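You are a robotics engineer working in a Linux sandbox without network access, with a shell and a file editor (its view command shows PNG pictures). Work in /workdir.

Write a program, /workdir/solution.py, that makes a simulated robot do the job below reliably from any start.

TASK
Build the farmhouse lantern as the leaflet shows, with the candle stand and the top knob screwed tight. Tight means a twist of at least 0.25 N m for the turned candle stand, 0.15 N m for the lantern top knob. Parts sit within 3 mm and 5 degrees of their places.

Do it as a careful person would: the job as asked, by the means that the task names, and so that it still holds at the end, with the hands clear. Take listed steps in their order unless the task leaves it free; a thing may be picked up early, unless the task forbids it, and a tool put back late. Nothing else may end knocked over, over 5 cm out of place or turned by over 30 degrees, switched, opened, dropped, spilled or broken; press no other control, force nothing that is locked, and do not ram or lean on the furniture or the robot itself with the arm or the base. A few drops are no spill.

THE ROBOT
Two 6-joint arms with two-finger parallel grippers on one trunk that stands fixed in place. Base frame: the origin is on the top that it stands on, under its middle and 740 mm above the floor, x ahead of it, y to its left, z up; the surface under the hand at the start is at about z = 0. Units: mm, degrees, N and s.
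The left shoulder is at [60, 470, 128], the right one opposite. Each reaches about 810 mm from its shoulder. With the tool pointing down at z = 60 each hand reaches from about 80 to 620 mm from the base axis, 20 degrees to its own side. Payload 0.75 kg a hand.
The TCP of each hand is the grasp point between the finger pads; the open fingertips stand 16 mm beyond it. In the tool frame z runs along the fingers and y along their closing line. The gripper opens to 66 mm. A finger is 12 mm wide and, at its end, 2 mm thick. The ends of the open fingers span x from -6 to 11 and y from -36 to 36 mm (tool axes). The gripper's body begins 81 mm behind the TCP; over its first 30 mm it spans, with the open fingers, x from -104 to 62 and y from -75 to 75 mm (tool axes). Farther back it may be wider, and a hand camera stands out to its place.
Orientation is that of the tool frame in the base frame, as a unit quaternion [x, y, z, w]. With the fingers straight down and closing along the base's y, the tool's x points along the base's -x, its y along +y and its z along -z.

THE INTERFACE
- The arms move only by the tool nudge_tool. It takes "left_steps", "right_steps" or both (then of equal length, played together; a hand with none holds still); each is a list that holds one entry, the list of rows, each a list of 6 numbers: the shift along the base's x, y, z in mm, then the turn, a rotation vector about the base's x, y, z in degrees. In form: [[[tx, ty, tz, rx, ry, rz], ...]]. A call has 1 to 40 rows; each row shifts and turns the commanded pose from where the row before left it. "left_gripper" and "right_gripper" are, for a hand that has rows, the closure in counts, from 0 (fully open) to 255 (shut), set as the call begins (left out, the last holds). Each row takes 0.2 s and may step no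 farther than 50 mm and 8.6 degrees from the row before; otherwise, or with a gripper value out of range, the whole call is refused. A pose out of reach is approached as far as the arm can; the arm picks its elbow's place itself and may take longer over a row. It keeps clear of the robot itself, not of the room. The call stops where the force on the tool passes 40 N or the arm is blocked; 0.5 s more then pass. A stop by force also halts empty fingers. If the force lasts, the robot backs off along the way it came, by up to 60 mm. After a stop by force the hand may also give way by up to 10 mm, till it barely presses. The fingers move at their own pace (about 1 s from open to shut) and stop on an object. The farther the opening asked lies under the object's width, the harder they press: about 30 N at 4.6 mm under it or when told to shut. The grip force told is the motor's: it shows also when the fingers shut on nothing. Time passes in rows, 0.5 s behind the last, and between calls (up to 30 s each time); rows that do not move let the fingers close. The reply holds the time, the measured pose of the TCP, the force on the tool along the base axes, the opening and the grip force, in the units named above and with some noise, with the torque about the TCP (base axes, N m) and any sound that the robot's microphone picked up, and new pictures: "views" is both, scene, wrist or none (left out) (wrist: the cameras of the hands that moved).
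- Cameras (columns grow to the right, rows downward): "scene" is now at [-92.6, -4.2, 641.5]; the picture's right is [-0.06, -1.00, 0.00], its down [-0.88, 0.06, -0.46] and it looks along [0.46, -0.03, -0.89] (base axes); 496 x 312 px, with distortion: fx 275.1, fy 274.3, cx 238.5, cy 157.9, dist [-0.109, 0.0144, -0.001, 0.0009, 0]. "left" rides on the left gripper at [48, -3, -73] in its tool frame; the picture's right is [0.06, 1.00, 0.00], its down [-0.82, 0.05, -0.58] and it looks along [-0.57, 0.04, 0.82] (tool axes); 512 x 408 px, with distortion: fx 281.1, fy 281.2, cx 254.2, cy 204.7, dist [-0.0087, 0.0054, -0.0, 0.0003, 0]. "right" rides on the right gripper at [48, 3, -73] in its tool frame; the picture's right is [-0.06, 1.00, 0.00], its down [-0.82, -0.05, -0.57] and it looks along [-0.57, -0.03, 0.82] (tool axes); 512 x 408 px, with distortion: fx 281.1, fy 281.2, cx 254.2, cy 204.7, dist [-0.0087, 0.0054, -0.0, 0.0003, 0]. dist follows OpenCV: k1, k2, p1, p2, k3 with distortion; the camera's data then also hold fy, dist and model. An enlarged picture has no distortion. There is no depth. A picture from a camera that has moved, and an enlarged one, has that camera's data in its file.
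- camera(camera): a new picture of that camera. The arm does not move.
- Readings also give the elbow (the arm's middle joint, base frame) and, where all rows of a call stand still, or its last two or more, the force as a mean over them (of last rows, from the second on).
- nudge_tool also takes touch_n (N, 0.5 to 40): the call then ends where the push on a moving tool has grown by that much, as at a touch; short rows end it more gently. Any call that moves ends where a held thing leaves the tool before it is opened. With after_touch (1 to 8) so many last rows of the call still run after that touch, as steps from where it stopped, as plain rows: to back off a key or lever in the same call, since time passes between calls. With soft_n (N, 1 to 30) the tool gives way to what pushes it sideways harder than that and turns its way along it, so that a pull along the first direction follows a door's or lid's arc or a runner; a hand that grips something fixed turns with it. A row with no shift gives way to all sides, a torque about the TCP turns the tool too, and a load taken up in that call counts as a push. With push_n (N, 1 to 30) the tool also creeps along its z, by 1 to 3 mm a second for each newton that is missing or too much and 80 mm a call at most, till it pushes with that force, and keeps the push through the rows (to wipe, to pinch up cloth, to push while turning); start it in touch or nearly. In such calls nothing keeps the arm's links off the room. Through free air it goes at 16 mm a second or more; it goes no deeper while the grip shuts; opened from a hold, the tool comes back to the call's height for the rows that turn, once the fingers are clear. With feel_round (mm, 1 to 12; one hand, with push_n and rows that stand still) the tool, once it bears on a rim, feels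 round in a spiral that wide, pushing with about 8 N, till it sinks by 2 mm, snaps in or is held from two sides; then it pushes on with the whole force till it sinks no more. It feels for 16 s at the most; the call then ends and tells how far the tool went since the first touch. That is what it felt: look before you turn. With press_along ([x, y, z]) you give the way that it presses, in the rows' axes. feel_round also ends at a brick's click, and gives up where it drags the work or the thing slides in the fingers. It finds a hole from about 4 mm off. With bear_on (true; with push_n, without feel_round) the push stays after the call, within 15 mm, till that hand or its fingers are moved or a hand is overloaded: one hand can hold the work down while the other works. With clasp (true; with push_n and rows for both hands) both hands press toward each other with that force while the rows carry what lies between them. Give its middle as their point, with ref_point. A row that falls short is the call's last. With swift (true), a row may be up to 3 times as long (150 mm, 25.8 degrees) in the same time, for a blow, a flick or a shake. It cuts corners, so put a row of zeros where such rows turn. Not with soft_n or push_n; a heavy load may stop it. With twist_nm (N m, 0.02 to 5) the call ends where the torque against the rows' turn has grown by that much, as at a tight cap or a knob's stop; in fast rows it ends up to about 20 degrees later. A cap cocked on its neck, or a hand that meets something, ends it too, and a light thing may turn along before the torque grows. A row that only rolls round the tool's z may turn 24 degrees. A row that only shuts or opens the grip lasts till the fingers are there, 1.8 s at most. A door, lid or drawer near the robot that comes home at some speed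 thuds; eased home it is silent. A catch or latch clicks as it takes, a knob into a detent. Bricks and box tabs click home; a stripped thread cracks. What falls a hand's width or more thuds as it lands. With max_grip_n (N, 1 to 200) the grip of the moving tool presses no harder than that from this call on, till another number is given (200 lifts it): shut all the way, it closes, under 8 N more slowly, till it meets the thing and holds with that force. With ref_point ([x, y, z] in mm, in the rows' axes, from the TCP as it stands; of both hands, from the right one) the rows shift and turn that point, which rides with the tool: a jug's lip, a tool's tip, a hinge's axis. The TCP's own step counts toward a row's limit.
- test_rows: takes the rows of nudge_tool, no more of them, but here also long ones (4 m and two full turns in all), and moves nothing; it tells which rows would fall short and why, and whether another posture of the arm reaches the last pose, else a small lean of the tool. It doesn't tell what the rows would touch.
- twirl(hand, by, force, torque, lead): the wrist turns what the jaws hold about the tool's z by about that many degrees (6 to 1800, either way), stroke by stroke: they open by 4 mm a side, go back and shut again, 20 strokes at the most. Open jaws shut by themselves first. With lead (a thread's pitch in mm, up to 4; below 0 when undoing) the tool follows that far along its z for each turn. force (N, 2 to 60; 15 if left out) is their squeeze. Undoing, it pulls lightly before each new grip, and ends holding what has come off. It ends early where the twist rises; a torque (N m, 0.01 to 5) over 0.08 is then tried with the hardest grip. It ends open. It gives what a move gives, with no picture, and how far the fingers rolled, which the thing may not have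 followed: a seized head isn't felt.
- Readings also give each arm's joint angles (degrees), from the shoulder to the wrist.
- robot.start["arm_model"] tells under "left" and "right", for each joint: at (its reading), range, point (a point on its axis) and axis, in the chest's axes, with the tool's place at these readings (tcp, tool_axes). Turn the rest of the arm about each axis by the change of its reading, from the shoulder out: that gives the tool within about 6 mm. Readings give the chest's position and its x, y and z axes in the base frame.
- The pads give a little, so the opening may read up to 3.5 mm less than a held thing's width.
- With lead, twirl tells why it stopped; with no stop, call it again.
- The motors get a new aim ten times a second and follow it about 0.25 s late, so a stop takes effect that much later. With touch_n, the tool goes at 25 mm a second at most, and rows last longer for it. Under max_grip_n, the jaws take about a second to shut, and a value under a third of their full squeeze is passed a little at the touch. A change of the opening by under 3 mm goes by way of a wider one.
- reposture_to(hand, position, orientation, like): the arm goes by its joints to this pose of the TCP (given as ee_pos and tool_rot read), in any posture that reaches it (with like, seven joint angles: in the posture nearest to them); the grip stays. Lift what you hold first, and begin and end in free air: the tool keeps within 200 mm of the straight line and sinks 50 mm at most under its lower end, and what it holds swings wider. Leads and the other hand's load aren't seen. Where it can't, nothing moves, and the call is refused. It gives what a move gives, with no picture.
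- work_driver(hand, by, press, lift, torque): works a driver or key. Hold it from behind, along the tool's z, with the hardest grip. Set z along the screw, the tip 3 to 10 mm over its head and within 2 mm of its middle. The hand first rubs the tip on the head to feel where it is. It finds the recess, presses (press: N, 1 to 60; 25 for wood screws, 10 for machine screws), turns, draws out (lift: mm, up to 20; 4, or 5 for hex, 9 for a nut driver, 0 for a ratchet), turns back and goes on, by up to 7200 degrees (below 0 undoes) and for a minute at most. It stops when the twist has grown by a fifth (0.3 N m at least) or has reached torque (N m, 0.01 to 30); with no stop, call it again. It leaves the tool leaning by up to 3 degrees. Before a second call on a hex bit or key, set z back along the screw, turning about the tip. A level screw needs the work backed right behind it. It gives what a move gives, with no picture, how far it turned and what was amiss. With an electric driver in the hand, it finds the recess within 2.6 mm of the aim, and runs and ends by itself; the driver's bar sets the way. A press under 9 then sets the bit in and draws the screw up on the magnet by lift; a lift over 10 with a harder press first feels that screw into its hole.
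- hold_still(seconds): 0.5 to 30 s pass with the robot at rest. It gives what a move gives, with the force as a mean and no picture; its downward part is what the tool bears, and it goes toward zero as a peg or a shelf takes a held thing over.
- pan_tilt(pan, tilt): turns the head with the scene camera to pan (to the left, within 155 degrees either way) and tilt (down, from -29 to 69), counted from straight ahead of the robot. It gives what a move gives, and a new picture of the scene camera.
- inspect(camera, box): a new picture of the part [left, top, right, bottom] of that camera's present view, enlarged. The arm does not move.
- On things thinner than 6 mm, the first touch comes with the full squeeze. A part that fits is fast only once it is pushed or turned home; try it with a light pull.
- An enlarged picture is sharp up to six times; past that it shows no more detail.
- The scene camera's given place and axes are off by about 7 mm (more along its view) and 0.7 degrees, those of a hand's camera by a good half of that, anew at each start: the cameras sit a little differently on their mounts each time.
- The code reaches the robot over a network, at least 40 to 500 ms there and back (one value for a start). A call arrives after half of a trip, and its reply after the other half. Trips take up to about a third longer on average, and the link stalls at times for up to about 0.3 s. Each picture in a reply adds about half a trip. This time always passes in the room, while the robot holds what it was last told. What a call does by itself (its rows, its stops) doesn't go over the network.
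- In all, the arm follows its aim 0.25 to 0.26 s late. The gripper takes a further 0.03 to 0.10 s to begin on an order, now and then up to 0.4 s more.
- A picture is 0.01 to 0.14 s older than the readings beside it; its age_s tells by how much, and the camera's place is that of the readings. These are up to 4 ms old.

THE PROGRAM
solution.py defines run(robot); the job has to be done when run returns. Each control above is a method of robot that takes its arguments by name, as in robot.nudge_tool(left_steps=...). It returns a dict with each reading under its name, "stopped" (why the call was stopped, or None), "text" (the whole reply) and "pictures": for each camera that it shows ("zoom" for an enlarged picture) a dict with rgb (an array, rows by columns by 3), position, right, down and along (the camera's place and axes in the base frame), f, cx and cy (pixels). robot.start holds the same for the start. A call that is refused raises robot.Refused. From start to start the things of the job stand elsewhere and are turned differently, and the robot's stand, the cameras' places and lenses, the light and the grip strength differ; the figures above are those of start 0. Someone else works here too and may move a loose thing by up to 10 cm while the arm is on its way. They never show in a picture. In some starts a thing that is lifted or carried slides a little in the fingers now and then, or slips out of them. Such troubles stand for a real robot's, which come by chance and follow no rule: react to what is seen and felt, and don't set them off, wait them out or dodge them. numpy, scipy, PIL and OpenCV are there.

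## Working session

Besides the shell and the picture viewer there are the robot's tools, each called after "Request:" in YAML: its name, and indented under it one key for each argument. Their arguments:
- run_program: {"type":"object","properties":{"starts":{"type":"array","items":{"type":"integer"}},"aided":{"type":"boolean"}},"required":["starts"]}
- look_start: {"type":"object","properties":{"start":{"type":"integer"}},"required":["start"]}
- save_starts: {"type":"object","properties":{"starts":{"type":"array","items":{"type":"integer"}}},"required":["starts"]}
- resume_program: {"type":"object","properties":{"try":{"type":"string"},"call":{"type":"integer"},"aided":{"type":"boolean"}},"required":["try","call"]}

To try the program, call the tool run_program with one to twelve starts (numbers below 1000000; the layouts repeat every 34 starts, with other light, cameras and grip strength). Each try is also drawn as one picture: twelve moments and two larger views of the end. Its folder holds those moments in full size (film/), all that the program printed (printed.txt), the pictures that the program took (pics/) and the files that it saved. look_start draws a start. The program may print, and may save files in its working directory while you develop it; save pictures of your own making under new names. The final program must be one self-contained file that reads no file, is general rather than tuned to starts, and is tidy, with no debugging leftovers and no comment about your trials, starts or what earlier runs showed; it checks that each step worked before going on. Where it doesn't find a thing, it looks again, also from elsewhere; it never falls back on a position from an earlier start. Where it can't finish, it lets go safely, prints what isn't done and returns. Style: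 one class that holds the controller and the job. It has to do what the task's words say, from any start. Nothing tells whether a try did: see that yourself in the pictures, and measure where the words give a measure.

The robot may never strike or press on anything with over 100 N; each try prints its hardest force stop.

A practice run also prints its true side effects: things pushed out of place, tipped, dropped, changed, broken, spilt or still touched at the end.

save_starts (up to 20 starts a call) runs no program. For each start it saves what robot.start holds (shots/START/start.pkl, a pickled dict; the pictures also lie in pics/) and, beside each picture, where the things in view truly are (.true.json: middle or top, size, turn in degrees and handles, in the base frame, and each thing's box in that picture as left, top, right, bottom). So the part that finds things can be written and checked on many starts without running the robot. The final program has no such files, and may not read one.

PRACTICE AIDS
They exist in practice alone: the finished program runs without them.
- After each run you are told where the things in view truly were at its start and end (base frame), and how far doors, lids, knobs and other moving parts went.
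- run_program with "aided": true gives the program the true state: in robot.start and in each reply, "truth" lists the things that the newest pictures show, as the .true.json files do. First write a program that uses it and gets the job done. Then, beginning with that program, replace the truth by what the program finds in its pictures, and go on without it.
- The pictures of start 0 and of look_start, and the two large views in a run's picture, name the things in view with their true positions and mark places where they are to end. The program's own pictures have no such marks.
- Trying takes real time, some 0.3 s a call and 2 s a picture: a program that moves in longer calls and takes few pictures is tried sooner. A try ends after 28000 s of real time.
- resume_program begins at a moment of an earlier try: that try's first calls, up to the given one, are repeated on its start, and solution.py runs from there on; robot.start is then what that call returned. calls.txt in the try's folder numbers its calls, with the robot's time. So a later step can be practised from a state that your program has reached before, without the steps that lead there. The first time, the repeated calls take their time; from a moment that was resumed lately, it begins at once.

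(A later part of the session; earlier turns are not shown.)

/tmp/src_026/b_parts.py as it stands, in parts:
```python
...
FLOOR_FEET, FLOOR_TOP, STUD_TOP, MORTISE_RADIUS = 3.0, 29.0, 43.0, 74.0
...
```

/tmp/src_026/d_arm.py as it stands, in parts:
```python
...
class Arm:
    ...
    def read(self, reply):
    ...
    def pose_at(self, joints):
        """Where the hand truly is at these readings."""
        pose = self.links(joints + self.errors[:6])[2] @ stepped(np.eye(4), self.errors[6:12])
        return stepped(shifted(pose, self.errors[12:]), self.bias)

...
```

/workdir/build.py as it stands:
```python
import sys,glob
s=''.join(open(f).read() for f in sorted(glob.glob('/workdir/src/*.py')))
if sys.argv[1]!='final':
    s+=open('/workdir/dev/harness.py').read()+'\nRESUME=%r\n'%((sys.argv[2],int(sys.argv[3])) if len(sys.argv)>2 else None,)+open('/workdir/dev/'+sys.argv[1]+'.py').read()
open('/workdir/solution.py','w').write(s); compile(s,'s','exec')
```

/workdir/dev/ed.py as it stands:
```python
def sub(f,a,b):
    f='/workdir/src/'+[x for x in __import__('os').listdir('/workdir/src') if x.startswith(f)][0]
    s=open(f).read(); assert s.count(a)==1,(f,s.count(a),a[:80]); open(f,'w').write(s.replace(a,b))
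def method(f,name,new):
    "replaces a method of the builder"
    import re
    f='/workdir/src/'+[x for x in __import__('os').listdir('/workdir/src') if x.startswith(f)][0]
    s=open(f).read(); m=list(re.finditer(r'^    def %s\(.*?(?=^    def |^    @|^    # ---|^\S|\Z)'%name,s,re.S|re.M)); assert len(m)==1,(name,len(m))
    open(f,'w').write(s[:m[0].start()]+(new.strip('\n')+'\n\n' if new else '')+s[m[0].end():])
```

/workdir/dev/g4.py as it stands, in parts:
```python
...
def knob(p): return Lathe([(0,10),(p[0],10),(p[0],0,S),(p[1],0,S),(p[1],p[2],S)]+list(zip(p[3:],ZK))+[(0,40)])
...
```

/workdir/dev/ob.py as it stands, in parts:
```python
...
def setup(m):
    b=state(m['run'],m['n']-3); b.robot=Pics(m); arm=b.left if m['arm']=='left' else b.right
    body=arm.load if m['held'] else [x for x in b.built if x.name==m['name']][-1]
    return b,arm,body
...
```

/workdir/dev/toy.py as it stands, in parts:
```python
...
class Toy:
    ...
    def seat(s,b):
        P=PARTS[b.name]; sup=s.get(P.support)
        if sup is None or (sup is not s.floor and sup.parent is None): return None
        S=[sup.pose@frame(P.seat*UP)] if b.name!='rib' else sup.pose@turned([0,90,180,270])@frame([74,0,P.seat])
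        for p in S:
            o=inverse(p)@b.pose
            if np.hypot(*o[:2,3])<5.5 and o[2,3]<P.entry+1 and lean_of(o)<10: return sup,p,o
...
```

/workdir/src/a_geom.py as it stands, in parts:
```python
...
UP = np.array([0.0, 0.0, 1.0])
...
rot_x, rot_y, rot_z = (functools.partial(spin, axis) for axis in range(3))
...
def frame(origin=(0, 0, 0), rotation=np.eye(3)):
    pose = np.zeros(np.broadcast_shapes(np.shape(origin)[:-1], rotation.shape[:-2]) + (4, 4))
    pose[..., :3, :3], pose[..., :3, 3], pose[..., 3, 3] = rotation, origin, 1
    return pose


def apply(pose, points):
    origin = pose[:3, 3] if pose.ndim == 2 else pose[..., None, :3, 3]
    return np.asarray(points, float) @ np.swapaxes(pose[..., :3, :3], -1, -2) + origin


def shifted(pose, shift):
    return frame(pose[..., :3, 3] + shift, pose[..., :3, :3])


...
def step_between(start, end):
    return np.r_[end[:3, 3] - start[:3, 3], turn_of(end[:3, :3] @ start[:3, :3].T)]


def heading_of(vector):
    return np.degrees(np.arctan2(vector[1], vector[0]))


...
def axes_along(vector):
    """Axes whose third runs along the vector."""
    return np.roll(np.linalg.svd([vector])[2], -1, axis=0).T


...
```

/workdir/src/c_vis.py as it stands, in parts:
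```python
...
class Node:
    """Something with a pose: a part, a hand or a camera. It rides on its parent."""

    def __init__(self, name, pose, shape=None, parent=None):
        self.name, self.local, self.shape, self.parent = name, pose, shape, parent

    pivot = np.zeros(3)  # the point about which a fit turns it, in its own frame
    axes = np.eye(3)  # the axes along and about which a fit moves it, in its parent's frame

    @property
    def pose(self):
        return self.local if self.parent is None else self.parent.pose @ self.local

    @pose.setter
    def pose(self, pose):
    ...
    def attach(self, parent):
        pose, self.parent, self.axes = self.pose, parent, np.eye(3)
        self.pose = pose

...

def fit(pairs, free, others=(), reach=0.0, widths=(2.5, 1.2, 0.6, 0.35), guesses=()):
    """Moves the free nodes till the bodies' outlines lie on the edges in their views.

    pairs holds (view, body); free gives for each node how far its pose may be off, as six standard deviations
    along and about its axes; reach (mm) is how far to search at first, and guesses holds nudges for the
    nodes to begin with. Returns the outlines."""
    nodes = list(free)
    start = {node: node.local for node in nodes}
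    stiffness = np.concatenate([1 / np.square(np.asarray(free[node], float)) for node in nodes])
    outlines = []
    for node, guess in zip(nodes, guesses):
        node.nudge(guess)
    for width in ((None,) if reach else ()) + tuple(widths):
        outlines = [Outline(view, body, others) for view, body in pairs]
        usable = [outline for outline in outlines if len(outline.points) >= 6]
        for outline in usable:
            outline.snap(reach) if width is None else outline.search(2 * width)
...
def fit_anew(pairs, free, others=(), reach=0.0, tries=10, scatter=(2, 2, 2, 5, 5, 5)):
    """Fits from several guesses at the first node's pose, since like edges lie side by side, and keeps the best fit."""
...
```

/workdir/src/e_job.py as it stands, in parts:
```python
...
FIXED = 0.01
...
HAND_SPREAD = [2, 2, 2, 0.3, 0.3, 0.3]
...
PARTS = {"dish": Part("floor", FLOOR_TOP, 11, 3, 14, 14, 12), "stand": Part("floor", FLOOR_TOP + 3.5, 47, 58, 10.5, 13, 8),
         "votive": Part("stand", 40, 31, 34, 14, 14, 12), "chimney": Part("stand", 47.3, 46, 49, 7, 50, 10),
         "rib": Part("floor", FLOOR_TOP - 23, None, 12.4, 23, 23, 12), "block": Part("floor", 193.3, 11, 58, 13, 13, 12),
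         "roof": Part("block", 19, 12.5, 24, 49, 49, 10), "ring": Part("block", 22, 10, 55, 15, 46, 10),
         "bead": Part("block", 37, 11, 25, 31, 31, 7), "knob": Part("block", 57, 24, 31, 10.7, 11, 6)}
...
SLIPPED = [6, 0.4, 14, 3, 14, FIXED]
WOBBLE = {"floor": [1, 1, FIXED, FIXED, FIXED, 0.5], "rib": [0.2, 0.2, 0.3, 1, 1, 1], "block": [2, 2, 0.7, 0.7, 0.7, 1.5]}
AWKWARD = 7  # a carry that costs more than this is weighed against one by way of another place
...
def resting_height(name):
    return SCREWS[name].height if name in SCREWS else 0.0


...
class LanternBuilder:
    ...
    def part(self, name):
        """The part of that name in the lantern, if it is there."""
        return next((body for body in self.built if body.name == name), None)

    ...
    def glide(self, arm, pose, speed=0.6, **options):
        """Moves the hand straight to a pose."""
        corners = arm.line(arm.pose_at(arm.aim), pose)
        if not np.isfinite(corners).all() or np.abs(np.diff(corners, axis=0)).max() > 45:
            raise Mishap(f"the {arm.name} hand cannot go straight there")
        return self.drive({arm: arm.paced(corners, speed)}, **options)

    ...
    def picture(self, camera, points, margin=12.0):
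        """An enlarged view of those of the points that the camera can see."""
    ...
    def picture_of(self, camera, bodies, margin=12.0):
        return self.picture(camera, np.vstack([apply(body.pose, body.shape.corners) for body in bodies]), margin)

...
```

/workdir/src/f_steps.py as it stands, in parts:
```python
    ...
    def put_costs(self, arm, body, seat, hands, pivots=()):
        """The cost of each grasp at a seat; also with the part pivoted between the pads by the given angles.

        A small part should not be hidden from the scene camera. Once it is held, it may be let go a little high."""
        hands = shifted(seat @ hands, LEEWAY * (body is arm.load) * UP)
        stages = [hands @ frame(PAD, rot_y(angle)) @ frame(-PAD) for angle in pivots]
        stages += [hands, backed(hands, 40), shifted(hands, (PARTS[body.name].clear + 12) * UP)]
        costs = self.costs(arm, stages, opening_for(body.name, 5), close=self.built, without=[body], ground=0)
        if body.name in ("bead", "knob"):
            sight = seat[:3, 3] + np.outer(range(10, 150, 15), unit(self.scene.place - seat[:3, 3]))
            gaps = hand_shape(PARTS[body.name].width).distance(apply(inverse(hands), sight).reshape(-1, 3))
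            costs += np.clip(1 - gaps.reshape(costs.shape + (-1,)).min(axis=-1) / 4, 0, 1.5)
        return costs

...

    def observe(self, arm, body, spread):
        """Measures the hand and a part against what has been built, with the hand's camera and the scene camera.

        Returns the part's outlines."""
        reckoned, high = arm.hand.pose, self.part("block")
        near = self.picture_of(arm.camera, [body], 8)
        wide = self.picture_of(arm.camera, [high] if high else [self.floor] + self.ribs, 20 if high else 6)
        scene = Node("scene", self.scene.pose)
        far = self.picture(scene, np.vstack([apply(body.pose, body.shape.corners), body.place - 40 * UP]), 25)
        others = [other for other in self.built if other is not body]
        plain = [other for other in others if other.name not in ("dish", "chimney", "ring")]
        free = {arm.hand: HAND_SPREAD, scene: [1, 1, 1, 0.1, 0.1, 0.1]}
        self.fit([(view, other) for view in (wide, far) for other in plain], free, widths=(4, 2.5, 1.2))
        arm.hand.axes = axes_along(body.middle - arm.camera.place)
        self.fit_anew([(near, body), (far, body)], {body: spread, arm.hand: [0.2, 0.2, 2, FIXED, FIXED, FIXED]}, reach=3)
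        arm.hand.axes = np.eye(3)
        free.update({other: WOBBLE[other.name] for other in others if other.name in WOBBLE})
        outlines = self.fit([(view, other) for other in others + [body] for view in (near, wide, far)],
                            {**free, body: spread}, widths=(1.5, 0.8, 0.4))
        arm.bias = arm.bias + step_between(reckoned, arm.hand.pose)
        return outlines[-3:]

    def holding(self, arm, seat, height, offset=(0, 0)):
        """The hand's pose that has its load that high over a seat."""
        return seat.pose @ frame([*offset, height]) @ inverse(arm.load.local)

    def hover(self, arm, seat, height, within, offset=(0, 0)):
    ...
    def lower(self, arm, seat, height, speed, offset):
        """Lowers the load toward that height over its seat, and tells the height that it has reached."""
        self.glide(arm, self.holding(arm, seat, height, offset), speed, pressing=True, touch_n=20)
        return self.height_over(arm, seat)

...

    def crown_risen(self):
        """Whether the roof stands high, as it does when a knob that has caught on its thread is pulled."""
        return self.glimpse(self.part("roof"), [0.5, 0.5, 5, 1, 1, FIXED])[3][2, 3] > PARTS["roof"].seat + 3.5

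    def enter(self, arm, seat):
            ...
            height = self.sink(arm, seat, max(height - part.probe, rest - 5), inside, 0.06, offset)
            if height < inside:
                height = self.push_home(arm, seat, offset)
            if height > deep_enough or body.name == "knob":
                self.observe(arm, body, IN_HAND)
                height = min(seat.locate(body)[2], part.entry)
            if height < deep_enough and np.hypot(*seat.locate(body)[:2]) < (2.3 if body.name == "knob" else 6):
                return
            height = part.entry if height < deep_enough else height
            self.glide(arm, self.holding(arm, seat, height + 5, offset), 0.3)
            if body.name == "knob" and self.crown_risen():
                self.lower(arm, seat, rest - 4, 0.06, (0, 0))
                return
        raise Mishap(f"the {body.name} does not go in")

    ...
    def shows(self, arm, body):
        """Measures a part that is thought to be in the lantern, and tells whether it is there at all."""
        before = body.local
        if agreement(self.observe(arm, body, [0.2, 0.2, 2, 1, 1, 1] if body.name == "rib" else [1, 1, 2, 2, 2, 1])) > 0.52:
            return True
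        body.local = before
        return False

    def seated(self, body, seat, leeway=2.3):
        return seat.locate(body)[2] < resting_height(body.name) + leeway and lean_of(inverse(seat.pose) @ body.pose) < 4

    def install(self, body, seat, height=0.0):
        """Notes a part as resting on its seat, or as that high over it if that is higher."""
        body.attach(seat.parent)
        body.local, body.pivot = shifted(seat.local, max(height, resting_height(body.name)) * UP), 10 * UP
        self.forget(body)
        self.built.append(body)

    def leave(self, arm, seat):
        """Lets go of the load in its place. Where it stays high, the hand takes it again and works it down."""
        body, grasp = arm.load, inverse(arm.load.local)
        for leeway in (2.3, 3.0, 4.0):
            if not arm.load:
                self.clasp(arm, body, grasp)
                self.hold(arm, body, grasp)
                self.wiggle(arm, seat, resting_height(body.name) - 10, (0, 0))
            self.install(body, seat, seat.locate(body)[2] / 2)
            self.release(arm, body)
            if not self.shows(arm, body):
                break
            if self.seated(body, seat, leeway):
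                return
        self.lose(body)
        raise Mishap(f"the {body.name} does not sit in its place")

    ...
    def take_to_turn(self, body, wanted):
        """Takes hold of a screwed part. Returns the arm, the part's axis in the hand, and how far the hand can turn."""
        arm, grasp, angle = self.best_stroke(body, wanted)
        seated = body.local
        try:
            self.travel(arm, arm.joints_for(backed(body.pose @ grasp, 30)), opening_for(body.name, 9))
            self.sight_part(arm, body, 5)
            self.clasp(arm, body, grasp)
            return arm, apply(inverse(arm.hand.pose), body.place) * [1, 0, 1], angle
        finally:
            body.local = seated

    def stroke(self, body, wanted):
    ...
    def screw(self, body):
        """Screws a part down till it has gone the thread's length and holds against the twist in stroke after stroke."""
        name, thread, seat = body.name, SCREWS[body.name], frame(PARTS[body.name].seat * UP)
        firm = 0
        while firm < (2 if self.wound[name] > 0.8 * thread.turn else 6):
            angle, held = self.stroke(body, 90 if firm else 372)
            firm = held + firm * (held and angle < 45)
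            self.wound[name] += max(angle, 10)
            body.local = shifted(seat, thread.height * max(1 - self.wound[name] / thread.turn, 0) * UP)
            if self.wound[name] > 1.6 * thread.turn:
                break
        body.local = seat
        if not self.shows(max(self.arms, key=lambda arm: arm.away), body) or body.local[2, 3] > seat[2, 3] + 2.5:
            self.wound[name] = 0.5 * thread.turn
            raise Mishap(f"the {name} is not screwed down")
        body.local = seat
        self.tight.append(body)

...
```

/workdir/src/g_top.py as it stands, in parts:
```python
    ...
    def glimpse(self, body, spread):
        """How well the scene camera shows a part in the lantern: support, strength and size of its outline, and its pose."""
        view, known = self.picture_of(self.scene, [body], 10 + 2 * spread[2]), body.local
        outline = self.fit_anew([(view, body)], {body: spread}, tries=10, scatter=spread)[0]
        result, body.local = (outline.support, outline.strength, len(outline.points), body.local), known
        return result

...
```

```bash
cd /workdir && cat dev/ed.py && cp -r src /tmp/src_c9 && python3 - <<'EOF'
import sys; sys.path.insert(0,'dev')
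from ed import *
sub('c','''def fit(pairs, free, others=(), reach=0.0, widths=(2.5, 1.2, 0.6, 0.35), guesses=()):''','''def fit(pairs, free, others=(), reach=0.0, widths=(2.5, 1.2, 0.6, 0.35), guesses=(), expected=None):''')
sub('c','''    pairs holds (view, body); free gives for each node how far its pose may be off, as six standard deviations
    along and about its axes; reach (mm) is how far to search at first, and guesses holds nudges for the
    nodes to begin with. Returns the outlines."""
    nodes = list(free)
    start = {node: node.local for node in nodes}
''','''    pairs holds (view, body); free gives for each node how far it may be off its present pose, or off an expected
    one, as six standard deviations along and about its axes; reach (mm) is how far to search at first, and guesses
    holds nudges for the nodes to begin with. Returns the outlines."""
    nodes = list(free)
    start = {**{node: node.local for node in nodes}, **(expected or {})}
''')
sub('c','''    pivot = np.zeros(3)  # the point''','''    rest = None  # the pose on its parent that it ought to have
    pivot = np.zeros(3)  # the point''')
method('f','observe','''    def observe(self, arm, body, spread):
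        """Measures the hand and a part against what has been built, with the hand's camera and the scene camera.

        Each look begins with everything as it ought to be, so that no error is carried on. Returns the part's outlines."""
        others = [other for other in self.built if other is not body]
        for other in others[1:]:
            other.local = other.rest
        arm.bias = np.zeros(6)
        arm.hand.pose, high = arm.pose_at(arm.joints), self.part("block")
        near = self.picture_of(arm.camera, [body], 8)
        wide = self.picture_of(arm.camera, [high] if high else [self.floor] + self.ribs, 20 if high else 6)
        scene = Node("scene", self.scene.pose)
        far = self.picture(scene, np.vstack([apply(body.pose, body.shape.corners), body.place - 40 * UP]), 25)
        free = {arm.hand: HAND_SPREAD, scene: [1, 1, 1, 0.1, 0.1, 0.1]}
        free.update({other: WOBBLE[other.name] for other in others if other.name in WOBBLE})
        expected = {node: node.local for node in (*free, body)}
        plain = [other for other in others if other.name not in ("dish", "chimney", "ring")]
        self.fit([(view, other) for view in (wide, far) for other in plain], free, widths=(4, 2.5, 1.2))
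        arm.hand.axes = axes_along(body.middle - arm.camera.place)
        self.fit_anew([(near, body), (far, body)], {body: spread, arm.hand: [0.2, 0.2, 2, FIXED, FIXED, FIXED]}, reach=3)
        arm.hand.axes = np.eye(3)
        outlines = self.fit([(view, other) for other in others + [body] for view in (near, wide, far)],
                            {**free, body: spread}, widths=(1.5, 0.8, 0.4), expected=expected)
        arm.bias = step_between(expected[arm.hand], arm.hand.pose)
        return outlines[-3:]
''')
EOF
python3 - <<'EOF'
import re
p='/workdir/dev/ob.py'; s=open(p).read()
s=s.replace("""    body=arm.load if m['held']""","""    for x in b.built[1:]:
        if x.rest is None:
            if x.name=='rib': x.rest=frame(rotation=rot_z(90*round(heading_of(x.local[:3,3])/90)))@frame([MORTISE_RADIUS,0,PARTS['rib'].seat])
            else: x.rest=frame(PARTS[x.name].seat*UP,rot_z(90*round(heading_of(x.local[:3,0])/90)))
    body=arm.load if m['held']""")
open(p,'w').write(s)
EOF
cd dev && time python3 s2.py all
```

```text
def sub(f,a,b):
    f='/workdir/src/'+[x for x in __import__('os').listdir('/workdir/src') if x.startswith(f)][0]
    s=open(f).read(); assert s.count(a)==1,(f,s.count(a),a[:80]); open(f,'w').write(s.replace(a,b))
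def method(f,name,new):
    "replaces a method of the builder"
    import re
    f='/workdir/src/'+[x for x in __import__('os').listdir('/workdir/src') if x.startswith(f)][0]
    s=open(f).read(); m=list(re.finditer(r'^    def %s\(.*?(?=^    def |^    @|^    # ---|^\S|\Z)'%name,s,re.S|re.M)); assert len(m)==1,(name,len(m))
    open(f,'w').write(s[:m[0].start()]+(new.strip('\n')+'\n\n' if new else '')+s[m[0].end():])
dish    1 n=12 before xy 0.8/1.2 | xy med 0.4 max 0.8  z mean -0.9 sd 0.4  mean xy [-0.   0.1] t 0.8
dish    0 n= 6 before xy 1.0/1.4 | xy med 0.7 max 0.9  z mean -0.6 sd 0.2  mean xy [-0.   0.2] t 0.8
stand   1 n=18 before xy 0.8/1.7 | xy med 1.0 max 1.5  z mean -0.6 sd 0.3  mean xy [-0.1 -0.3] t 1.3
stand   0 n= 6 before xy 0.0/0.0 | xy med 0.6 max 0.9  z mean -0.8 sd 0.2  mean xy [-0.1 -0.3] t 1.4
votive  1 n=12 before xy 0.5/2.8 | xy med 0.5 max 1.2  z mean -1.5 sd 0.6  mean xy [-0.1  0.2] t 0.9
votive  0 n= 6 before xy 1.2/1.4 | xy med 0.4 max 0.8  z mean -1.3 sd 0.3  mean xy [ 0.2 -0. ] t 1.1
chimney 1 n=20 before xy 0.8/2.8 | xy med 1.0 max 4.0  z mean -0.3 sd 0.8  mean xy [-0.6 -0.4] t 1.1
chimney 0 n= 6 before xy 1.0/1.4 | xy med 0.7 max 2.0  z mean -0.6 sd 0.5  mean xy [-0.5 -0.5] t 1.3
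rib     1 n=49 before xy 1.2/3.0 | xy med 0.9 max 3.0  z mean -1.8 sd 0.8  mean xy [-0.5 -0.1] t 1.7
rib     0 n=26 before xy 1.5/2.6 | xy med 0.7 max 2.5  z mean -1.8 sd 1.2  mean xy [-0.4 -0.2] t 1.8
block   1 n=21 before xy 1.2/8.3 | xy med 1.4 max 3.8  z mean -0.7 sd 1.2  mean xy [0.8 0.6] t 1.7
block   0 n=12 before xy 88.2/437.7 | xy med 88.1 max 439.2  z mean 97.4 sd 97.6  mean xy [  22.5 -168. ] t 2.1
roof    1 n=12 before xy 0.9/4.9 | xy med 0.5 max 0.8  z mean 0.2 sd 0.4  mean xy [-0.2 -0. ] t 1.0
roof    0 n= 6 before xy 1.0/1.4 | xy med 0.5 max 1.0  z mean -0.3 sd 0.1  mean xy [-0.3  0.1] t 2.2
ring    1 n=51 before xy 1.3/9.7 | xy med 1.0 max 3.3  z mean -1.1 sd 1.0  mean xy [ 0.2 -0.3] t 1.5
ring    0 n= 7 before xy 1.4/2.3 | xy med 0.9 max 1.7  z mean -0.9 sd 0.5  mean xy [-0.2 -0.2] t 2.3
bead    1 n=19 before xy 3.1/8.9 | xy med 0.9 max 3.4  z mean 0.3 sd 0.8  mean xy [-0.6 -0.6] t 1.1
bead    0 n= 5 before xy 1.0/1.1 | xy med 0.9 max 1.3  z mean -5.2 sd 9.4  mean xy [-0.5  0.1] t 1.8
knob    1 n=29 before xy 2.6/6.3 | xy med 0.7 max 7.8  z mean 0.7 sd 2.6  mean xy [-0.1  0.5] t 1.5
knob    0 n= 6 before xy 0.7/1.5 | xy med 0.4 max 0.9  z mean -0.1 sd 0.0  mean xy [0.3 0.1] t 1.8
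   026_1 313 rib 0 [-1.4  0.4 -1. ] [-0.8  0.1 -3.6] ag 0.79 lean 1/1 h 106 bl 0
   026_1 656 ring 1 [ 0.8 -0.8 -1. ] [ 2.1 -1.6 -1.1] ag 0.72 lean 0/1 h 243 bl 0
   026_2 239 chimney 1 [ 0.2 -0.1 -0.7] [-2.5 -3.1  2.2] ag 0.91 lean 0/0 h 167 bl 0
   026_2 274 rib 1 [-0.6  0.1 -1. ] [ 0.1 -0.1 -3. ] ag 0.87 lean 1/1 h 156 bl 0
   026_2 278 rib 1 [-0.1 -0.  -2.4] [-0.  -0.2 -2.8] ag 0.90 lean 0/1 h 134 bl 0
   026_2 435 block 1 [-0.4 -1.2  0. ] [ 0.8  2.4 -1.7] ag 0.97 lean 2/2 h 257 bl 2
   026_3 235 chimney 1 [-1.7 -0.7 -0.2] [-0.7 -2.2 -0.5] ag 0.87 lean 0/1 h 181 bl 0
   026_3 305 rib 0 [-1.6  0.6 -1. ] [-0.5  0.2 -2.7] ag 0.72 lean 1/1 h 106 bl 0
   026_3 355 rib 0 [-1.9 -0.4 -1. ] [-0.4  0.1 -3. ] ag 0.74 lean 1/1 h 106 bl 0
   026_3 425 rib 1 [-0.9  0.3 -1.5] [-0.9  1.1 -3.2] ag 0.88 lean 0/0 h 136 bl 0
   026_3 437 rib 0 [-1.1  1.6 -1. ] [-0.1  0.9 -3.2] ag 0.81 lean 1/1 h 106 bl 0
   026_3 610 ring 1 [-0.8  0.2 -1.1] [ 0.6  1.6 -4.1] ag 0.77 lean 1/2 h 243 bl 0
   026_4 284 rib 1 [1.9 0.5 0.2] [-2.4 -1.7 -0.8] ag 0.82 lean 1/1 h 152 bl 0
   026_4 288 rib 1 [-1.5 -0.8 -2.4] [-2.5 -1.7 -1.2] ag 0.81 lean 0/1 h 136 bl 0
   026_4 299 rib 0 [-1.   1.1 -1. ] [-0.3 -0.  -2.9] ag 0.75 lean 1/1 h 106 bl 0
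   026_4 318 rib 1 [-1.7 -1.2 -0.8] [-1.7 -1.5 -1.2] ag 0.86 lean 0/1 h 135 bl 0
   026_4 403 rib 1 [ 1.   1.7 -2.3] [-0.9  0.3 -3.1] ag 0.81 lean 2/1 h 151 bl 0
   026_4 420 rib 1 [ 1.6  0.4 -3. ] [-0.7 -0.2 -3. ] ag 0.85 lean 2/2 h 136 bl 0
   026_4 433 rib 0 [ 0.1 -1.1 -1. ] [-2.5 -0.4  2.1] ag 0.74 lean 2/1 h 106 bl 0
   026_4 448 block 1 [-0.6  0.4 -0.1] [ 3.6  1.1 -2.9] ag 0.95 lean 2/2 h 260 bl 2
   026_4 453 block 1 [ 1.5  0.6 -2.9] [ 1.8  1.4 -1.9] ag 0.97 lean 1/1 h 247 bl 1
   026_4 467 block 1 [ 0.7  0.7 -3.7] [ 2.3  1.2 -1.7] ag 0.96 lean 1/2 h 249 bl 2
   026_4 493 block 1 [ 2.   5.2 -3.4] [ 2.4  2.5 -2.3] ag 0.95 lean 3/3 h 244 bl 3
   026_4 504 block 1 [-0.1  3.9 -1.2] [ 0.6  1.7 -2.9] ag 0.95 lean 2/2 h 242 bl 2
   026_4 518 block 1 [ 0.5  4.5 -3.6] [ 1.9  1.8 -1.6] ag 0.94 lean 2/3 h 250 bl 3
   026_4 682 ring 1 [ 2.3  0.6 -0.5] [ 0.9 -1.3 -3.6] ag 0.70 lean 1/2 h 301 bl 0
   026_4 693 ring 1 [ 0.4 -0.5 -0.5] [ 1.6 -0.9 -3. ] ag 0.73 lean 1/2 h 242 bl 0
   026_4 858 ring 1 [ 3.4  3.3 -2. ] [ 1.5  1.1 -2.9] ag 0.71 lean 4/3 h 309 bl 0
   026_4 869 ring 1 [ 0.4  0.3 -0.7] [ 1.8  1.3 -2.7] ag 0.72 lean 1/0 h 243 bl 0
   026_4 912 bead 1 [-2.4 -3.2  1.9] [-1.9 -2.7  2.4] ag 0.85 lean 12/19 h 275 bl 0
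   026_4 924 bead 1 [-1.7 -3.7  2.7] [-1.6 -1.9 -0. ] ag 0.74 lean 10/31 h 274 bl 0
   026_6 576 ring 1 [ 1.4 -1.9 -3.5] [ 0.3 -2.3 -1.3] ag 0.75 lean 1/0 h 304 bl 0
   026_6 587 ring 1 [ 0.1 -1.   0.4] [ 0.9 -3.2 -2.4] ag 0.66 lean 2/1 h 242 bl 0
   026_6 1088 knob 1 [ 0.2 -1.7  6.3] [ 5.3  5.8 12.3] ag 0.88 lean 2/2 h 285 bl 2
   026_6 1136 block 0 [ 114.5 -133.8  192.9] [ 113.8 -132.4  198.1] ag 0.35 lean 1/0 h 34 bl 0
   026_6 1142 block 0 [ 114.5 -133.8  192.9] [ 115.1 -132.9  192.5] ag 0.36 lean 2/0 h 34 bl 0
   026_9 331 rib 0 [-1.1  0.2 -1. ] [-0.5 -0.3 -2.8] ag 0.83 lean 1/1 h 106 bl 0
   026_9 454 rib 1 [-1.1  0.5 -0.7] [ 2.   0.6 -4.6] ag 0.82 lean 2/2 h 147 bl 0
   026_9 678 bead 0 [ -1.1  -0.1 -18.9] [ -1.3  -0.  -23.9] ag 0.63 lean 9/1 h 259 bl 0
   026_9 885 knob 1 [-1.  -1.6  8.9] [ 0.7 -0.4  2.9] ag 0.87 lean 1/1 h 285 bl 1
   026_9 899 knob 1 [-0.6 -1.1  6.9] [-1.1  0.2  6.1] ag 0.97 lean 2/2 h 287 bl 2
   026_9 930 block 0 [   7.4 -437.6  195.1] [   5.8 -439.2  197.5] ag 0.29 lean 3/108 h 34 bl 108
   026_9 936 block 0 [   7.4 -437.6  195.1] [   9.4 -438.4  192.8] ag 0.39 lean 4/108 h 34 bl 108
   026_9 975 block 0 [  12.8 -437.4  192.8] [  14.4 -436.3  194.2] ag 0.34 lean 2/108 h 34 bl 108
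   026_9 980 block 0 [  12.8 -437.4  192.8] [  10.  -436.8  194.8] ag 0.38 lean 0/108 h 34 bl 108
real	4m15.185s
user	8m4.153s
sys	0m2.977s
```

```bash
cd /workdir && cat dev/s9.py && python3 - <<'EOF'
import sys; sys.path.insert(0,'dev')
from ed import *
sub('e','''WOBBLE = {"floor": [1, 1, FIXED, FIXED, FIXED, 0.5], "rib": [0.2, 0.2, 0.3, 1, 1, 1], "block": [2, 2, 0.7, 0.7, 0.7, 1.5]}''',
'''WOBBLE = {"floor": [1, 1, FIXED, FIXED, FIXED, 0.5], "votive": [0.6, 0.6, 0.5, 0.3, 0.3, FIXED],
          "rib": [0.2, 0.2, 0.3, 1, 1, 1], "block": [2, 2, 0.7, 0.7, 0.7, 1.5], "ring": [1.2, 1.2, 0.5, 0.5, 0.5, FIXED]}''')
sub('f','''        body.attach(seat.parent)
        body.local, body.pivot = shifted(seat.local, max(height, resting_height(body.name)) * UP), 10 * UP
''','''        body.attach(seat.parent)
        body.rest, body.pivot = shifted(seat.local, resting_height(body.name) * UP), 10 * UP
        body.local = shifted(seat.local, max(height, resting_height(body.name)) * UP)
''')
sub('f','''            if self.seated(body, seat, leeway):
                return
''','''            if self.seated(body, seat, leeway):
                body.local = body.rest
                return
''')
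sub('f','''            body.local = shifted(seat, thread.height * max(1 - self.wound[name] / thread.turn, 0) * UP)''',
'''            body.local = body.rest = shifted(seat, thread.height * max(1 - self.wound[name] / thread.turn, 0) * UP)''')
sub('f','''        body.local = seat
        if not self.shows(''','''        body.local = body.rest = seat
        if not self.shows(''')
sub('f','''        if body.name in ("bead", "knob"):
            sight =''','''        if len(self.ribs) == 4:
            sight =''')
sub('f','''        A small part should not be hidden''','''        The crown should not be hidden''')
EOF
cd dev && python3 s2.py chimney,bead,knob,rib q
```

```text
from s2 import *
def two(m):
    b,arm,body=setup(m)
    if not b.part('roof'): return
    for x in b.built:
        if x.name in('block','roof','ring','bead') and x is not body: x.local=upright(frame(PARTS[x.name].seat*UP),heading_of(x.local[:3,0]))
    b.robot.p=b.robot.p[2:]
    g=b.glimpse(b.part("roof"), [0.5, 0.5, 5, 1, 1, FIXED])
    return '%s %d sup %.2f rise %.1f true %d'%(m['run'],m['n'],g[0],g[3][2,3]-19,tr(m,'roof')['centre'][2]-222)
with mp.Pool(2) as p: print(' | '.join(filter(None,p.map(two,[m for m in moments(R26) if m['name']=='knob' and m['held']]))))
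chimney 1 n=20 before xy 0.8/2.8 | xy med 0.6 max 2.0  z mean -0.5 sd 0.8  mean xy [-0.1 -0.2] t 1.2
chimney 0 n= 6 before xy 1.0/1.4 | xy med 0.4 max 1.3  z mean -1.0 sd 0.3  mean xy [-0.2 -0.3] t 1.5
rib     1 n=49 before xy 1.2/3.0 | xy med 0.9 max 3.2  z mean -1.8 sd 0.8  mean xy [-0.4 -0.1] t 1.6
rib     0 n=26 before xy 1.5/2.6 | xy med 0.6 max 1.3  z mean -2.0 sd 1.0  mean xy [-0.3 -0.2] t 1.9
bead    1 n=19 before xy 3.1/8.9 | xy med 0.9 max 3.3  z mean 0.3 sd 0.7  mean xy [-0.6 -0.6] t 1.1
bead    0 n= 5 before xy 1.0/1.1 | xy med 0.9 max 1.2  z mean -5.3 sd 9.5  mean xy [-0.5  0.1] t 1.8
knob    1 n=29 before xy 2.6/6.3 | xy med 0.7 max 8.0  z mean 0.8 sd 2.6  mean xy [-0.1  0.5] t 1.6
knob    0 n= 6 before xy 0.7/1.5 | xy med 0.4 max 0.9  z mean -0.1 sd 0.1  mean xy [0.3 0.1] t 1.9
```

```bash
cd /workdir && python3 - <<'EOF'
import sys; sys.path.insert(0,'dev')
from ed import *
method('f','crown_risen','''    def caught(self, arm):
        """Pulls lightly at the knob, and tells whether the roof comes along, as it does once the thread has caught."""
        roof, spread, start = self.part("roof"), [0.5, 0.5, 5, 1, 1, FIXED], arm.pose_at(arm.aim)
        before = self.glimpse(roof, spread)[3]
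        self.glide(arm, shifted(arm.hand.pose, 7 * UP), 0.3)
        if self.glimpse(roof, spread)[3][2, 3] < before[2, 3] + 3:
            return False
        self.glide(arm, start, 0.06, pressing=True, touch_n=20)
        return True
''')
sub('f','''            height = part.entry if height < deep_enough else height
            self.glide(arm, self.holding(arm, seat, height + 5, offset), 0.3)
            if body.name == "knob" and self.crown_risen():
                self.lower(arm, seat, rest - 4, 0.06, (0, 0))
                return
''','''            if body.name == "knob" and self.caught(arm):
                return
            height = part.entry if height < deep_enough else height
            self.glide(arm, self.holding(arm, seat, height + 5, offset), 0.3)
''')
EOF
grep -n "1480" dev/*.py; cat dev/tt.sh; sed -n 60,130p dev/toy.py; cat dev/harness.py dev/x5.py
```

```text
dev/toy.py:105:                    d=-step_between(before,a.hand.pose)[5]; free=min(d,1480-s.wound[b.name]); s.wound[b.name]+=free
#!/bin/bash
# tt.sh "layout seed slip" ... : toy runs, two at a time
cd /workdir
printf '%s\n' "$@" | xargs -P2 -I{} sh -c 'set -- {}; timeout 1500 python3 dev/toy.py $1 $2 $3 > /tmp/toy_$1_$2.txt 2>&1'
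for a in "$@"; do set -- $a; echo "== $a"; grep -v 'missing in layout \[\]' /tmp/toy_$1_$2.txt | sed 's/[a-z]*:in //g; s/np.float64//g' | cut -c1-200 | tail -5; grep -E 'work_on.*MISHAP|TOY|Error' runs/$((900+$2))_start$1/trace.txt | sed -E 's/ +/ /g' | cut -c1-130 | head -${H:-14}; done
    def letgo(s,a,fall=False):
        b,a.held=a.held,None
        if s.turning: s.turning=None; return
        st=s.seat(b)
        if st: b.attach(st[0]); b.pose=st[1]@frame(s.rest(b)*UP,rot_z(np.round(heading_of(st[2][:3,0])/90)*90)); return
        m=b.middle; b.attach(None)
        if fall:
            R=rests(b.name,True); R=[r for r in R if lean_of(r[0])<170]; R=R[s.rng.integers(len(R))]; p=R[s.rng.integers(len(R))]
            for i in range(99):
                q=m*[1,1,0]+s.rng.normal(size=3)*[1,1,0]*(25+2*i); b.pose=shifted(p,q)
                g=4*any((np.abs(apply(inverse(t.pose),q)[:2])<[150,130]).all() for t in s.B if t.name=='tray'); b.pose=shifted(b.pose,g*UP); c=apply(b.pose,b.shape.cloud)
                if all(o.shape.distance(apply(inverse(o.pose),c)).min()>3 for o in s.B if o is not b): break
            TAP.say('   TOY dropped',b.name,b.middle,lean_of(b.pose))
        else:
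            p=min(np.concatenate([turned(range(0,360,2))@r[0] for r in rests(b.name,True)]),key=lambda p:np.abs(p[:3,:3]-b.pose[:3,:3]).sum())
            g=4*any((np.abs(apply(inverse(t.pose),m)[:2])<[150,130]).all() for t in s.B if t.name=='tray'); b.pose=shifted(p,m*[1,1,0]+g*UP); TAP.say('   TOY set',b.name,m,b.middle,lean_of(b.pose))
    def reply(s,stopped=None,pics={}):
        r={'stopped':stopped,'text':stopped or '','time_s':s.t,'pictures':pics}
        for a in s.arms:
            n=a.name; r.update({n+'_joint angles':np.insert(a.joints*[-a.side,1,1,-a.side,1,-a.side],2,0),n+'_ee_pos':a.links(a.joints)[2][:3,3],n+'_grip_width':a.opening,n+'_gripper_force':0,n+'_contact_force':[0,0,0],n+'_torque':[0,0,0]})
        inv={v:k for k,v in _NAMES.items()}
        r['truth']=[{'name':inv[b.name],'centre':apply(b.pose,(b.shape.corners.min(0)+b.shape.corners.max(0))/2).round().tolist(),'yaw':round(heading_of(b.pose[:3,0])),'tilt':round(lean_of(b.pose))} for b in s.B]
        return r
    def nudge_tool(s,twist_nm=None,touch_n=None,**k):
        stopped=None
        for a in s.arms:
            if a.name+'_steps' not in k: continue
            rows=np.array(k[a.name+'_steps'][0]); assert 0<len(rows)<=40 and np.isfinite(rows).all()
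            if 0: pass
            if np.linalg.norm(rows[:,:3],axis=1).max()>50 or np.linalg.norm(rows[:,3:],axis=1).max()>8.6: raise s.Refused('long row')
            g=k.get(a.name+'_gripper')
            if g is not None:
                w=(255-g)*66/255
                if a.held and w>a.opening: s.letgo(a)
                if not a.held:
                    if g==255:
                        line=apply(a.hand.pose,PAD+np.linspace(-.5,.5,67)[:,None]*[0,a.opening,0]); c=[((b.shape.distance(apply(inverse(b.pose),line))<1.5)*(1+np.abs(np.arange(67)-33))).max() for b in s.B if b.name in PARTS]
                        if max(c):
                            b=a.held=[b for b in s.B if b.name in PARTS][np.argmax(c)]; w=PARTS[b.name].width-1.5
                            if b.name in SCREWS and b.parent: s.turning=b
                            else: b.attach(a.hand)
                    a.opening=w
            for row in rows:
                before=a.hand.pose; a.cmd=stepped(a.cmd,row); s.setarm(a); b=a.held
                if b and s.turning:
                    d=-step_between(before,a.hand.pose)[5]; free=min(d,1480-s.wound[b.name]); s.wound[b.name]+=free
                    b.local=frame((PARTS[b.name].seat+s.rest(b))*UP)
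                    if d>free+.5:
                        if twist_nm: stopped='the twist grew'; break
                        s.floor.pose=s.floor.pose@frame(rotation=rot_z(free-d))
                        if b.name=='stand': s.floor.pose=frame(apply(a.hand.pose@inverse(before),s.floor.place)*[1,1,0],s.floor.pose[:3,:3])
                elif b:
                    st=s.seat(b)
                    if st and st[2][2,3]<s.rest(b):
                        keep=a.cmd; a.cmd=shifted(a.links(a.joints)[2],(s.rest(b)-st[2][2,3])*UP); s.setarm(a,False); a.cmd=keep
                    elif s.rng.random()<SLIP*np.linalg.norm(row[:3])/500: s.letgo(a,True); a.opening=0; stopped='the held thing left the tool'; break
                P=apply(a.hand.pose,a.hand.shape.cloud)
                for o in s.B:
                    if o is not a.held and np.linalg.norm(o.middle-a.hand.place)<o.size+250:
                        d=o.shape.distance(apply(inverse(o.pose),P)).min()
                        if d<-4.2 and s.t>getattr(s,'last',0): s.last=s.t; TAP.say('   TOY HIT',a.name,o.name,round(d,1))
            if stopped: a.cmd=a.links(a.joints)[2]
        s.t+=.5+.2*len(rows)
        return s.reply(stopped)
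    def pan_tilt(s,pan,tilt):
        s.scene.pose=frame([-86.8,0,647],rot_z(pan)@rot_y(tilt)@np.array([[0,0,1],[-1,0,0],[0,-1,0.]])); p=s.scene.pose
        return s.reply(None,{'scene':{**s.start['pictures']['scene'],'position':p[:3,3]+[3,-2,6],'right':p[:3,0],'down':p[:3,1],'along':p[:3,2]}})
    def inspect(s,camera,box):
        w=s.start['pictures'][camera]; cam=s.scene if camera=='scene' else s.arms[camera=='right'].camera; H,W=w['rgb'].shape[:2]; s.t+=.4
        c=cv2.undistortPoints(np.array(box,float).reshape(2,1,2),lens(w['f'],w['cx'],w['cy']),np.array(w['dist'],float)).reshape(2,2)
        f=W/(c[1,0]-c[0,0]); cx,cy=-c[0]*f; im=np.full((2*H,2*W,3),(120,125,120),np.uint8); E=inverse(cam.pose); items=[]

# ================================================================ development harness
import os, pickle, time, sys, glob, traceback, resource
np.set_printoptions(precision=1, suppress=True, linewidth=200)
CAP=2900
_NAMES={'lantern floor':'floor','small glass dish':'dish','flameless votive':'votive','glass chimney':'chimney','lantern rib':'rib','lantern crown block':'block','tin lantern roof':'roof','boxwood ring':'ring','large spacer bead':'bead','turned candle stand':'stand','lantern top knob':'knob','lantern rib tray':'tray','lantern parts tray':'tray','lantern leaflet':'leaflet'}
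class _P(pickle.Pickler):
    def persistent_id(s,o):
        if isinstance(o,type) and o.__name__ in('Node','Arm','View'): return ('c',o.__name__)
        if isinstance(o,(Lathe,Solid)): return ('s',next((k for k,v in SHAPES.items() if v is o),None))
class _U(pickle.Unpickler):
    def persistent_load(s,p): return globals()[p[1]] if p[0]=='c' else SHAPES.get(p[1])
def _draw(view,outs):
    im=view.rgb.copy()
    for o in outs:
        if not len(o.points): continue
        px=view.project(apply(o.body.pose,o.points))[0] if not hasattr(o,'px') else o.px
        for (u,v),w in zip(px,o.w): cv2.circle(im,(int(np.clip(u,-9,9999)*16),int(np.clip(v,-9,9999)*16)),11,(0,255,0) if w>.3 else (255,0,0),-1,cv2.LINE_AA,4)
    return im
class Tap:
    def __init__(s,robot,n=0):
        s.r=robot; s.start=robot.start; s.n=n; s.f=open('log.pkl','wb'); s.t=robot.start.get('time_s',0); s.truth={}; s.ov={}; s.last=robot.start
        s.out=open('trace.txt','w'); os.makedirs('ov',exist_ok=True); os.makedirs('st',exist_ok=True); s.dump('start',{},robot.start); s.t0=time.time(); s.b=None; s.m=[]; s.outs=[]
    def dump(s,name,k,r):
        q=dict(r); q['pictures']={c:{**p,'rgb':cv2.imencode('.png',p['rgb'],[cv2.IMWRITE_PNG_COMPRESSION,1])[1]} for c,p in r['pictures'].items()}
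        pickle.dump((s.n,name,k,q),s.f); s.f.flush()
        seen={}
        for o in r.get('truth') or []: seen.setdefault(_NAMES.get(o['name'],o['name']),[]).append(o)
        s.truth.update(seen)
    def say(s,*a): print('%4d %5.0fs'%(s.n,s.t),*a,file=s.out,flush=True)
    def flush(s):
        for v,outs in s.ov.items(): cv2.imwrite('ov/%04d.jpg'%getattr(v,'n',s.n),_draw(v,list(outs.values())[-14:])[...,::-1],[cv2.IMWRITE_JPEG_QUALITY,92])
        s.ov={}
    def __getattr__(s,name):
        if name=='Refused': return s.r.Refused
        def f(**k):
            if time.time()-s.t0>CAP: raise TimeoutError('cap')
            if name!='inspect' or len(s.ov)>6: s.flush()
            r=getattr(s.r,name)(**k); s.n+=1; s.t=r.get('time_s',s.t); s.dump(name,k,r)
            if 'left_ee_pos' in r: s.last=r
            extra=[l for l in r['text'].split('\n') if not l.startswith(('left','right','time_s','chest','head','truth'))]
            extra=[l for l in extra if l and not l.startswith('stops so far')]
            if name!='inspect' and (r['stopped'] or extra): s.say('   !!',name,'|'.join(extra).replace('; the commanded pose is now the measured one','')[:300])
            return r
        return f
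_fit=fit
def fit(pairs,free,*a,**k):
    outs=_fit(pairs,free,*a,**k)
    if sys._getframe(1).f_code.co_name=='fit_anew' and len(a)>2 and a[2][0]>1: return outs
    for o in outs:
        if len(o.points):
            o.px=o.view.project(apply(o.body.pose,o.points))[0]; o.w=o.misses(.5)[1] if o.found is not None else np.zeros(len(o.px))
            TAP.ov.setdefault(o.view,{})[o.body]=o
    TAP.outs=outs
    return outs
_vinit=View.__init__
def _vi(s,*a): _vinit(s,*a); s.n=TAP.n
View.__init__=_vi
def _short(a):
    if isinstance(a,(Arm,Node)): return a.name
    if isinstance(a,np.floating): return '%.2f'%a
    if isinstance(a,np.ndarray): return str(a[:3,3]) if a.shape==(4,4) else str(a) if a.size<=8 else 'arr'
    if isinstance(a,(list,tuple)): return '('+','.join(map(_short,a[:6]))+')'
    if isinstance(a,float): return '%.2f'%a
    if isinstance(a,(View,dict,Outline)): return '.'
    return str(a)[:30]
def _sup(): return ' '.join('%s:%s %.2f/%d'%(o.view.camera.name[0],o.body.name[:3],np.mean(o.w>.3),len(o.points)) for o in TAP.outs if len(o.points)>15)
def _true(b):
    "true offset of a body's box middle from the floor's axis, against the believed one"
    T=TAP.truth
    if b is None or b.name not in T or 'floor' not in T: return ''
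    c=b.shape.corners; m=apply(b.pose,(c.min(0)+c.max(0))/2)-TAP.b.floor.place
    o=min(T[b.name],key=lambda o:np.linalg.norm(np.array(o['centre'])-np.array(T['floor'][0]['centre'])*[1,1,0]-m))
    return 'rel %s true %s tilt %.1f/%s yaw %s'%(m,np.array(o['centre'])-np.array(T['floor'][0]['centre'])*[1,1,0],lean_of(b.pose),o['tilt'],o['yaw'])
def _state(b,path):
    with open(path,'wb') as f: _P(f).dump({k:v for k,v in b.__dict__.items() if k!='robot'})
def _trace(name,after=None):
    f=getattr(LanternBuilder,name,None)
    if f is None: return
    def g(s,*a,**k):
        t=time.process_time(); n=TAP.n; pre={x:x.local for x in s.bodies}
        if name in('observe','resurvey','sight_part','sight_load','review','work_on'): _state(s,'st/%04d.pkl'%n if name!='work_on' else 'st/w%04d.pkl'%n)
        try: r=f(s,*a,**k)
        except Mishap as e: TAP.say(name,*map(_short,a),'MISHAP',e,_sup() if name in('sight_part','look_at_floor') else ''); raise
        if name in('best_carry','best_turn') and sys._getframe(1).f_code.co_name in('best_turn','best_relay'): return r
        TAP.say(name,*map(_short,a[:4]),'->',_short(r) if r is not None and name not in('observe',) else '','[%d calls %.1fs]'%(TAP.n-n,time.process_time()-t),after(s,a,r,pre) if after else '')
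        return r
    setattr(LanternBuilder,name,g)
def _mv(b,pre): return b.drift(pre[b]) if b in pre else ''
def _loose(s,*_): return ' '.join('%s%s/%.0f'%(x.name[:4],x.middle.round(),lean_of(x.pose)) for x in s.loose)+' MISSING '+str([n for n in PARTS if s.missing(n)])
_trace('travel',lambda s,a,r,p:a[0].joints)
_trace('settle',lambda s,a,r,p:step_between(a[1],a[0].hand.pose))
_trace('sight_floor',lambda s,a,r,p:(step_between(a[0].hand.pose,r) if r is not None else '',_sup()))
_trace('sight_part',lambda s,a,r,p:'moved %s %s like %.2f'%(_mv(a[1],p),_sup(),s.likeness(TAP.outs[0])))
_trace('sight_load',lambda s,a,r,p:'moved %s %s w %.1f'%(_mv(a[0].load,p),_sup(),a[0].opening))
_trace('observe',lambda s,a,r,p:'agree %.2f bias %s body %s\n             %s\n             %s'%(agreement(r),a[0].bias,_mv(a[1],p),_sup(),_true(a[1])))
_trace('lower',lambda s,a,r,p:'xy %s F %s %s'%(apply(inverse(a[1].pose),a[0].load.place)[:2],a[0].force,_true(a[0].load)))
_trace('wiggle',lambda s,a,r,p:'xy %s F %s %s'%(apply(inverse(a[1].pose),a[0].load.place)[:2],a[0].force,_true(a[0].load)))
_trace('grip',lambda s,a,r,p:(a[0].opening,a[0].squeeze))
_trace('swing',lambda s,a,r,p:'%s %s F %s T %s'%(a[0].joints,a[0].hand.place,a[0].force,(a[0].torque*100).round()))
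_trace('turn_floor',lambda s,a,r,p:'%s floor %s'%(_raw('stand'),_raw('floor')))
_trace('stroke',lambda s,a,r,p:'wound %.0f %s floor %s'%(s.wound[a[0].name],_raw(a[0].name),_raw('floor')))
_trace('look_at_floor',lambda s,a,r,p:'%s %.1f %s'%(s.floor.place[:2],heading_of(s.floor.pose[:3,0]),_sup()))
_trace('glimpse')
_trace('search',lambda s,a,r,p:'' if r[1] is None else '%s lean %.0f | %s'%(r[1].middle,lean_of(r[1].pose),_raw(a[1])))
_trace('seated',lambda s,a,r,p:'%s lean %.1f'%((inverse(a[1].pose)@a[0].pose)[:3,3],lean_of(inverse(a[1].pose)@a[0].pose)))
def _raw(n): return ' '.join('%s y%s t%s'%(o['centre'],o['yaw'],o['tilt']) for o in TAP.truth.get(n,[]))
for _n in('survey','resurvey','scout'): _trace(_n,_loose)
for _n in('best_carry','best_stroke','best_turn','best_relay','pick','put','screw','calibrate_cameras','clear_hands','set_down','shows','examine','review','search_seats','recover','lose','work_on'): _trace(_n)
def checkpoint(b,tag):
    _state(b,'ck_%04d.pkl'%TAP.n)
    TAP.say('==== CHECKPOINT',tag,'real %.0fs cpu %.0fs'%(time.time()-TAP.t0,time.process_time()))
_work=LanternBuilder.work_on
def _w(b,name):
    n=len(b.undone()); _work(b,name)
    if len(b.undone())<n or name in SCREWS: checkpoint(b,name)
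LanternBuilder.work_on=_w
def run(robot):
    global TAP
    TAP=Tap(robot,RESUME[1] if RESUME else 0)
    if RESUME:
        b=LanternBuilder.__new__(LanternBuilder); b.__dict__=_U(open('/workdir/runs/%s/ck_%04d.pkl'%RESUME,'rb')).load(); b.robot=TAP
        for a in b.arms: a.hand.shape=hand_shape(round(a.opening))
        if 'left_ee_pos' in robot.start:
            for a in b.arms:
                j=a.joints; a.read(robot.start)
                if np.abs(j-a.joints).max()>2.5: print('RESUME MISMATCH',j,a.joints); return
    else: b=LanternBuilder(TAP)
    TAP.b=b
    try: main(b)
    except Exception as e: print("EXC",repr(e)); TAP.say(traceback.format_exc()[-1500:])
    finally: TAP.flush(); TAP.say('END real %.0fs cpu %.0fs rss %.0f MB'%(time.time()-TAP.t0,time.process_time(),resource.getrusage(0).ru_maxrss/1024))
def main(b):
    b.build(); print('undone',b.undone())
```

```bash
cd /workdir && sed -i 's/1480-s.wound\[b.name\]/SCREWS[b.name].turn-s.wound[b.name]/' dev/toy.py
time dev/tt.sh "3 1 0" "9 2 0.15"
```

```text
== 3 1 0
undone []
world: {'stand': (1500.0), 'knob': (2150.0)} t 1325 cpu 275
== 9 2 0.15
undone []
world: {'stand': (1500.0), 'knob': (2150.0)} t 1550 cpu 397
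 367 671s TOY dropped rib [434.1 66.4 8. ] 90.0
 368 680s work_on rib MISHAP the rib slipped out of the fingers 
 506 907s TOY dropped roof [ 227.8 -118.2 9. ] 0.0
 507 916s work_on roof MISHAP the roof slipped out of the fingers 
 532 921s work_on roof MISHAP no hand can take the roof to its place 
 564 957s TOY dropped roof [ 183.7 -119.5 9. ] 0.0
 565 964s work_on roof MISHAP the roof slipped out of the fingers 
 589 971s work_on roof MISHAP no hand can take the roof to its place 
real	6m51.534s
user	11m10.959s
sys	0m2.072s
```

```bash
cd /workdir && python3 build.py x5 && cp -r src /tmp/src_027
```

```text
(no output)
```

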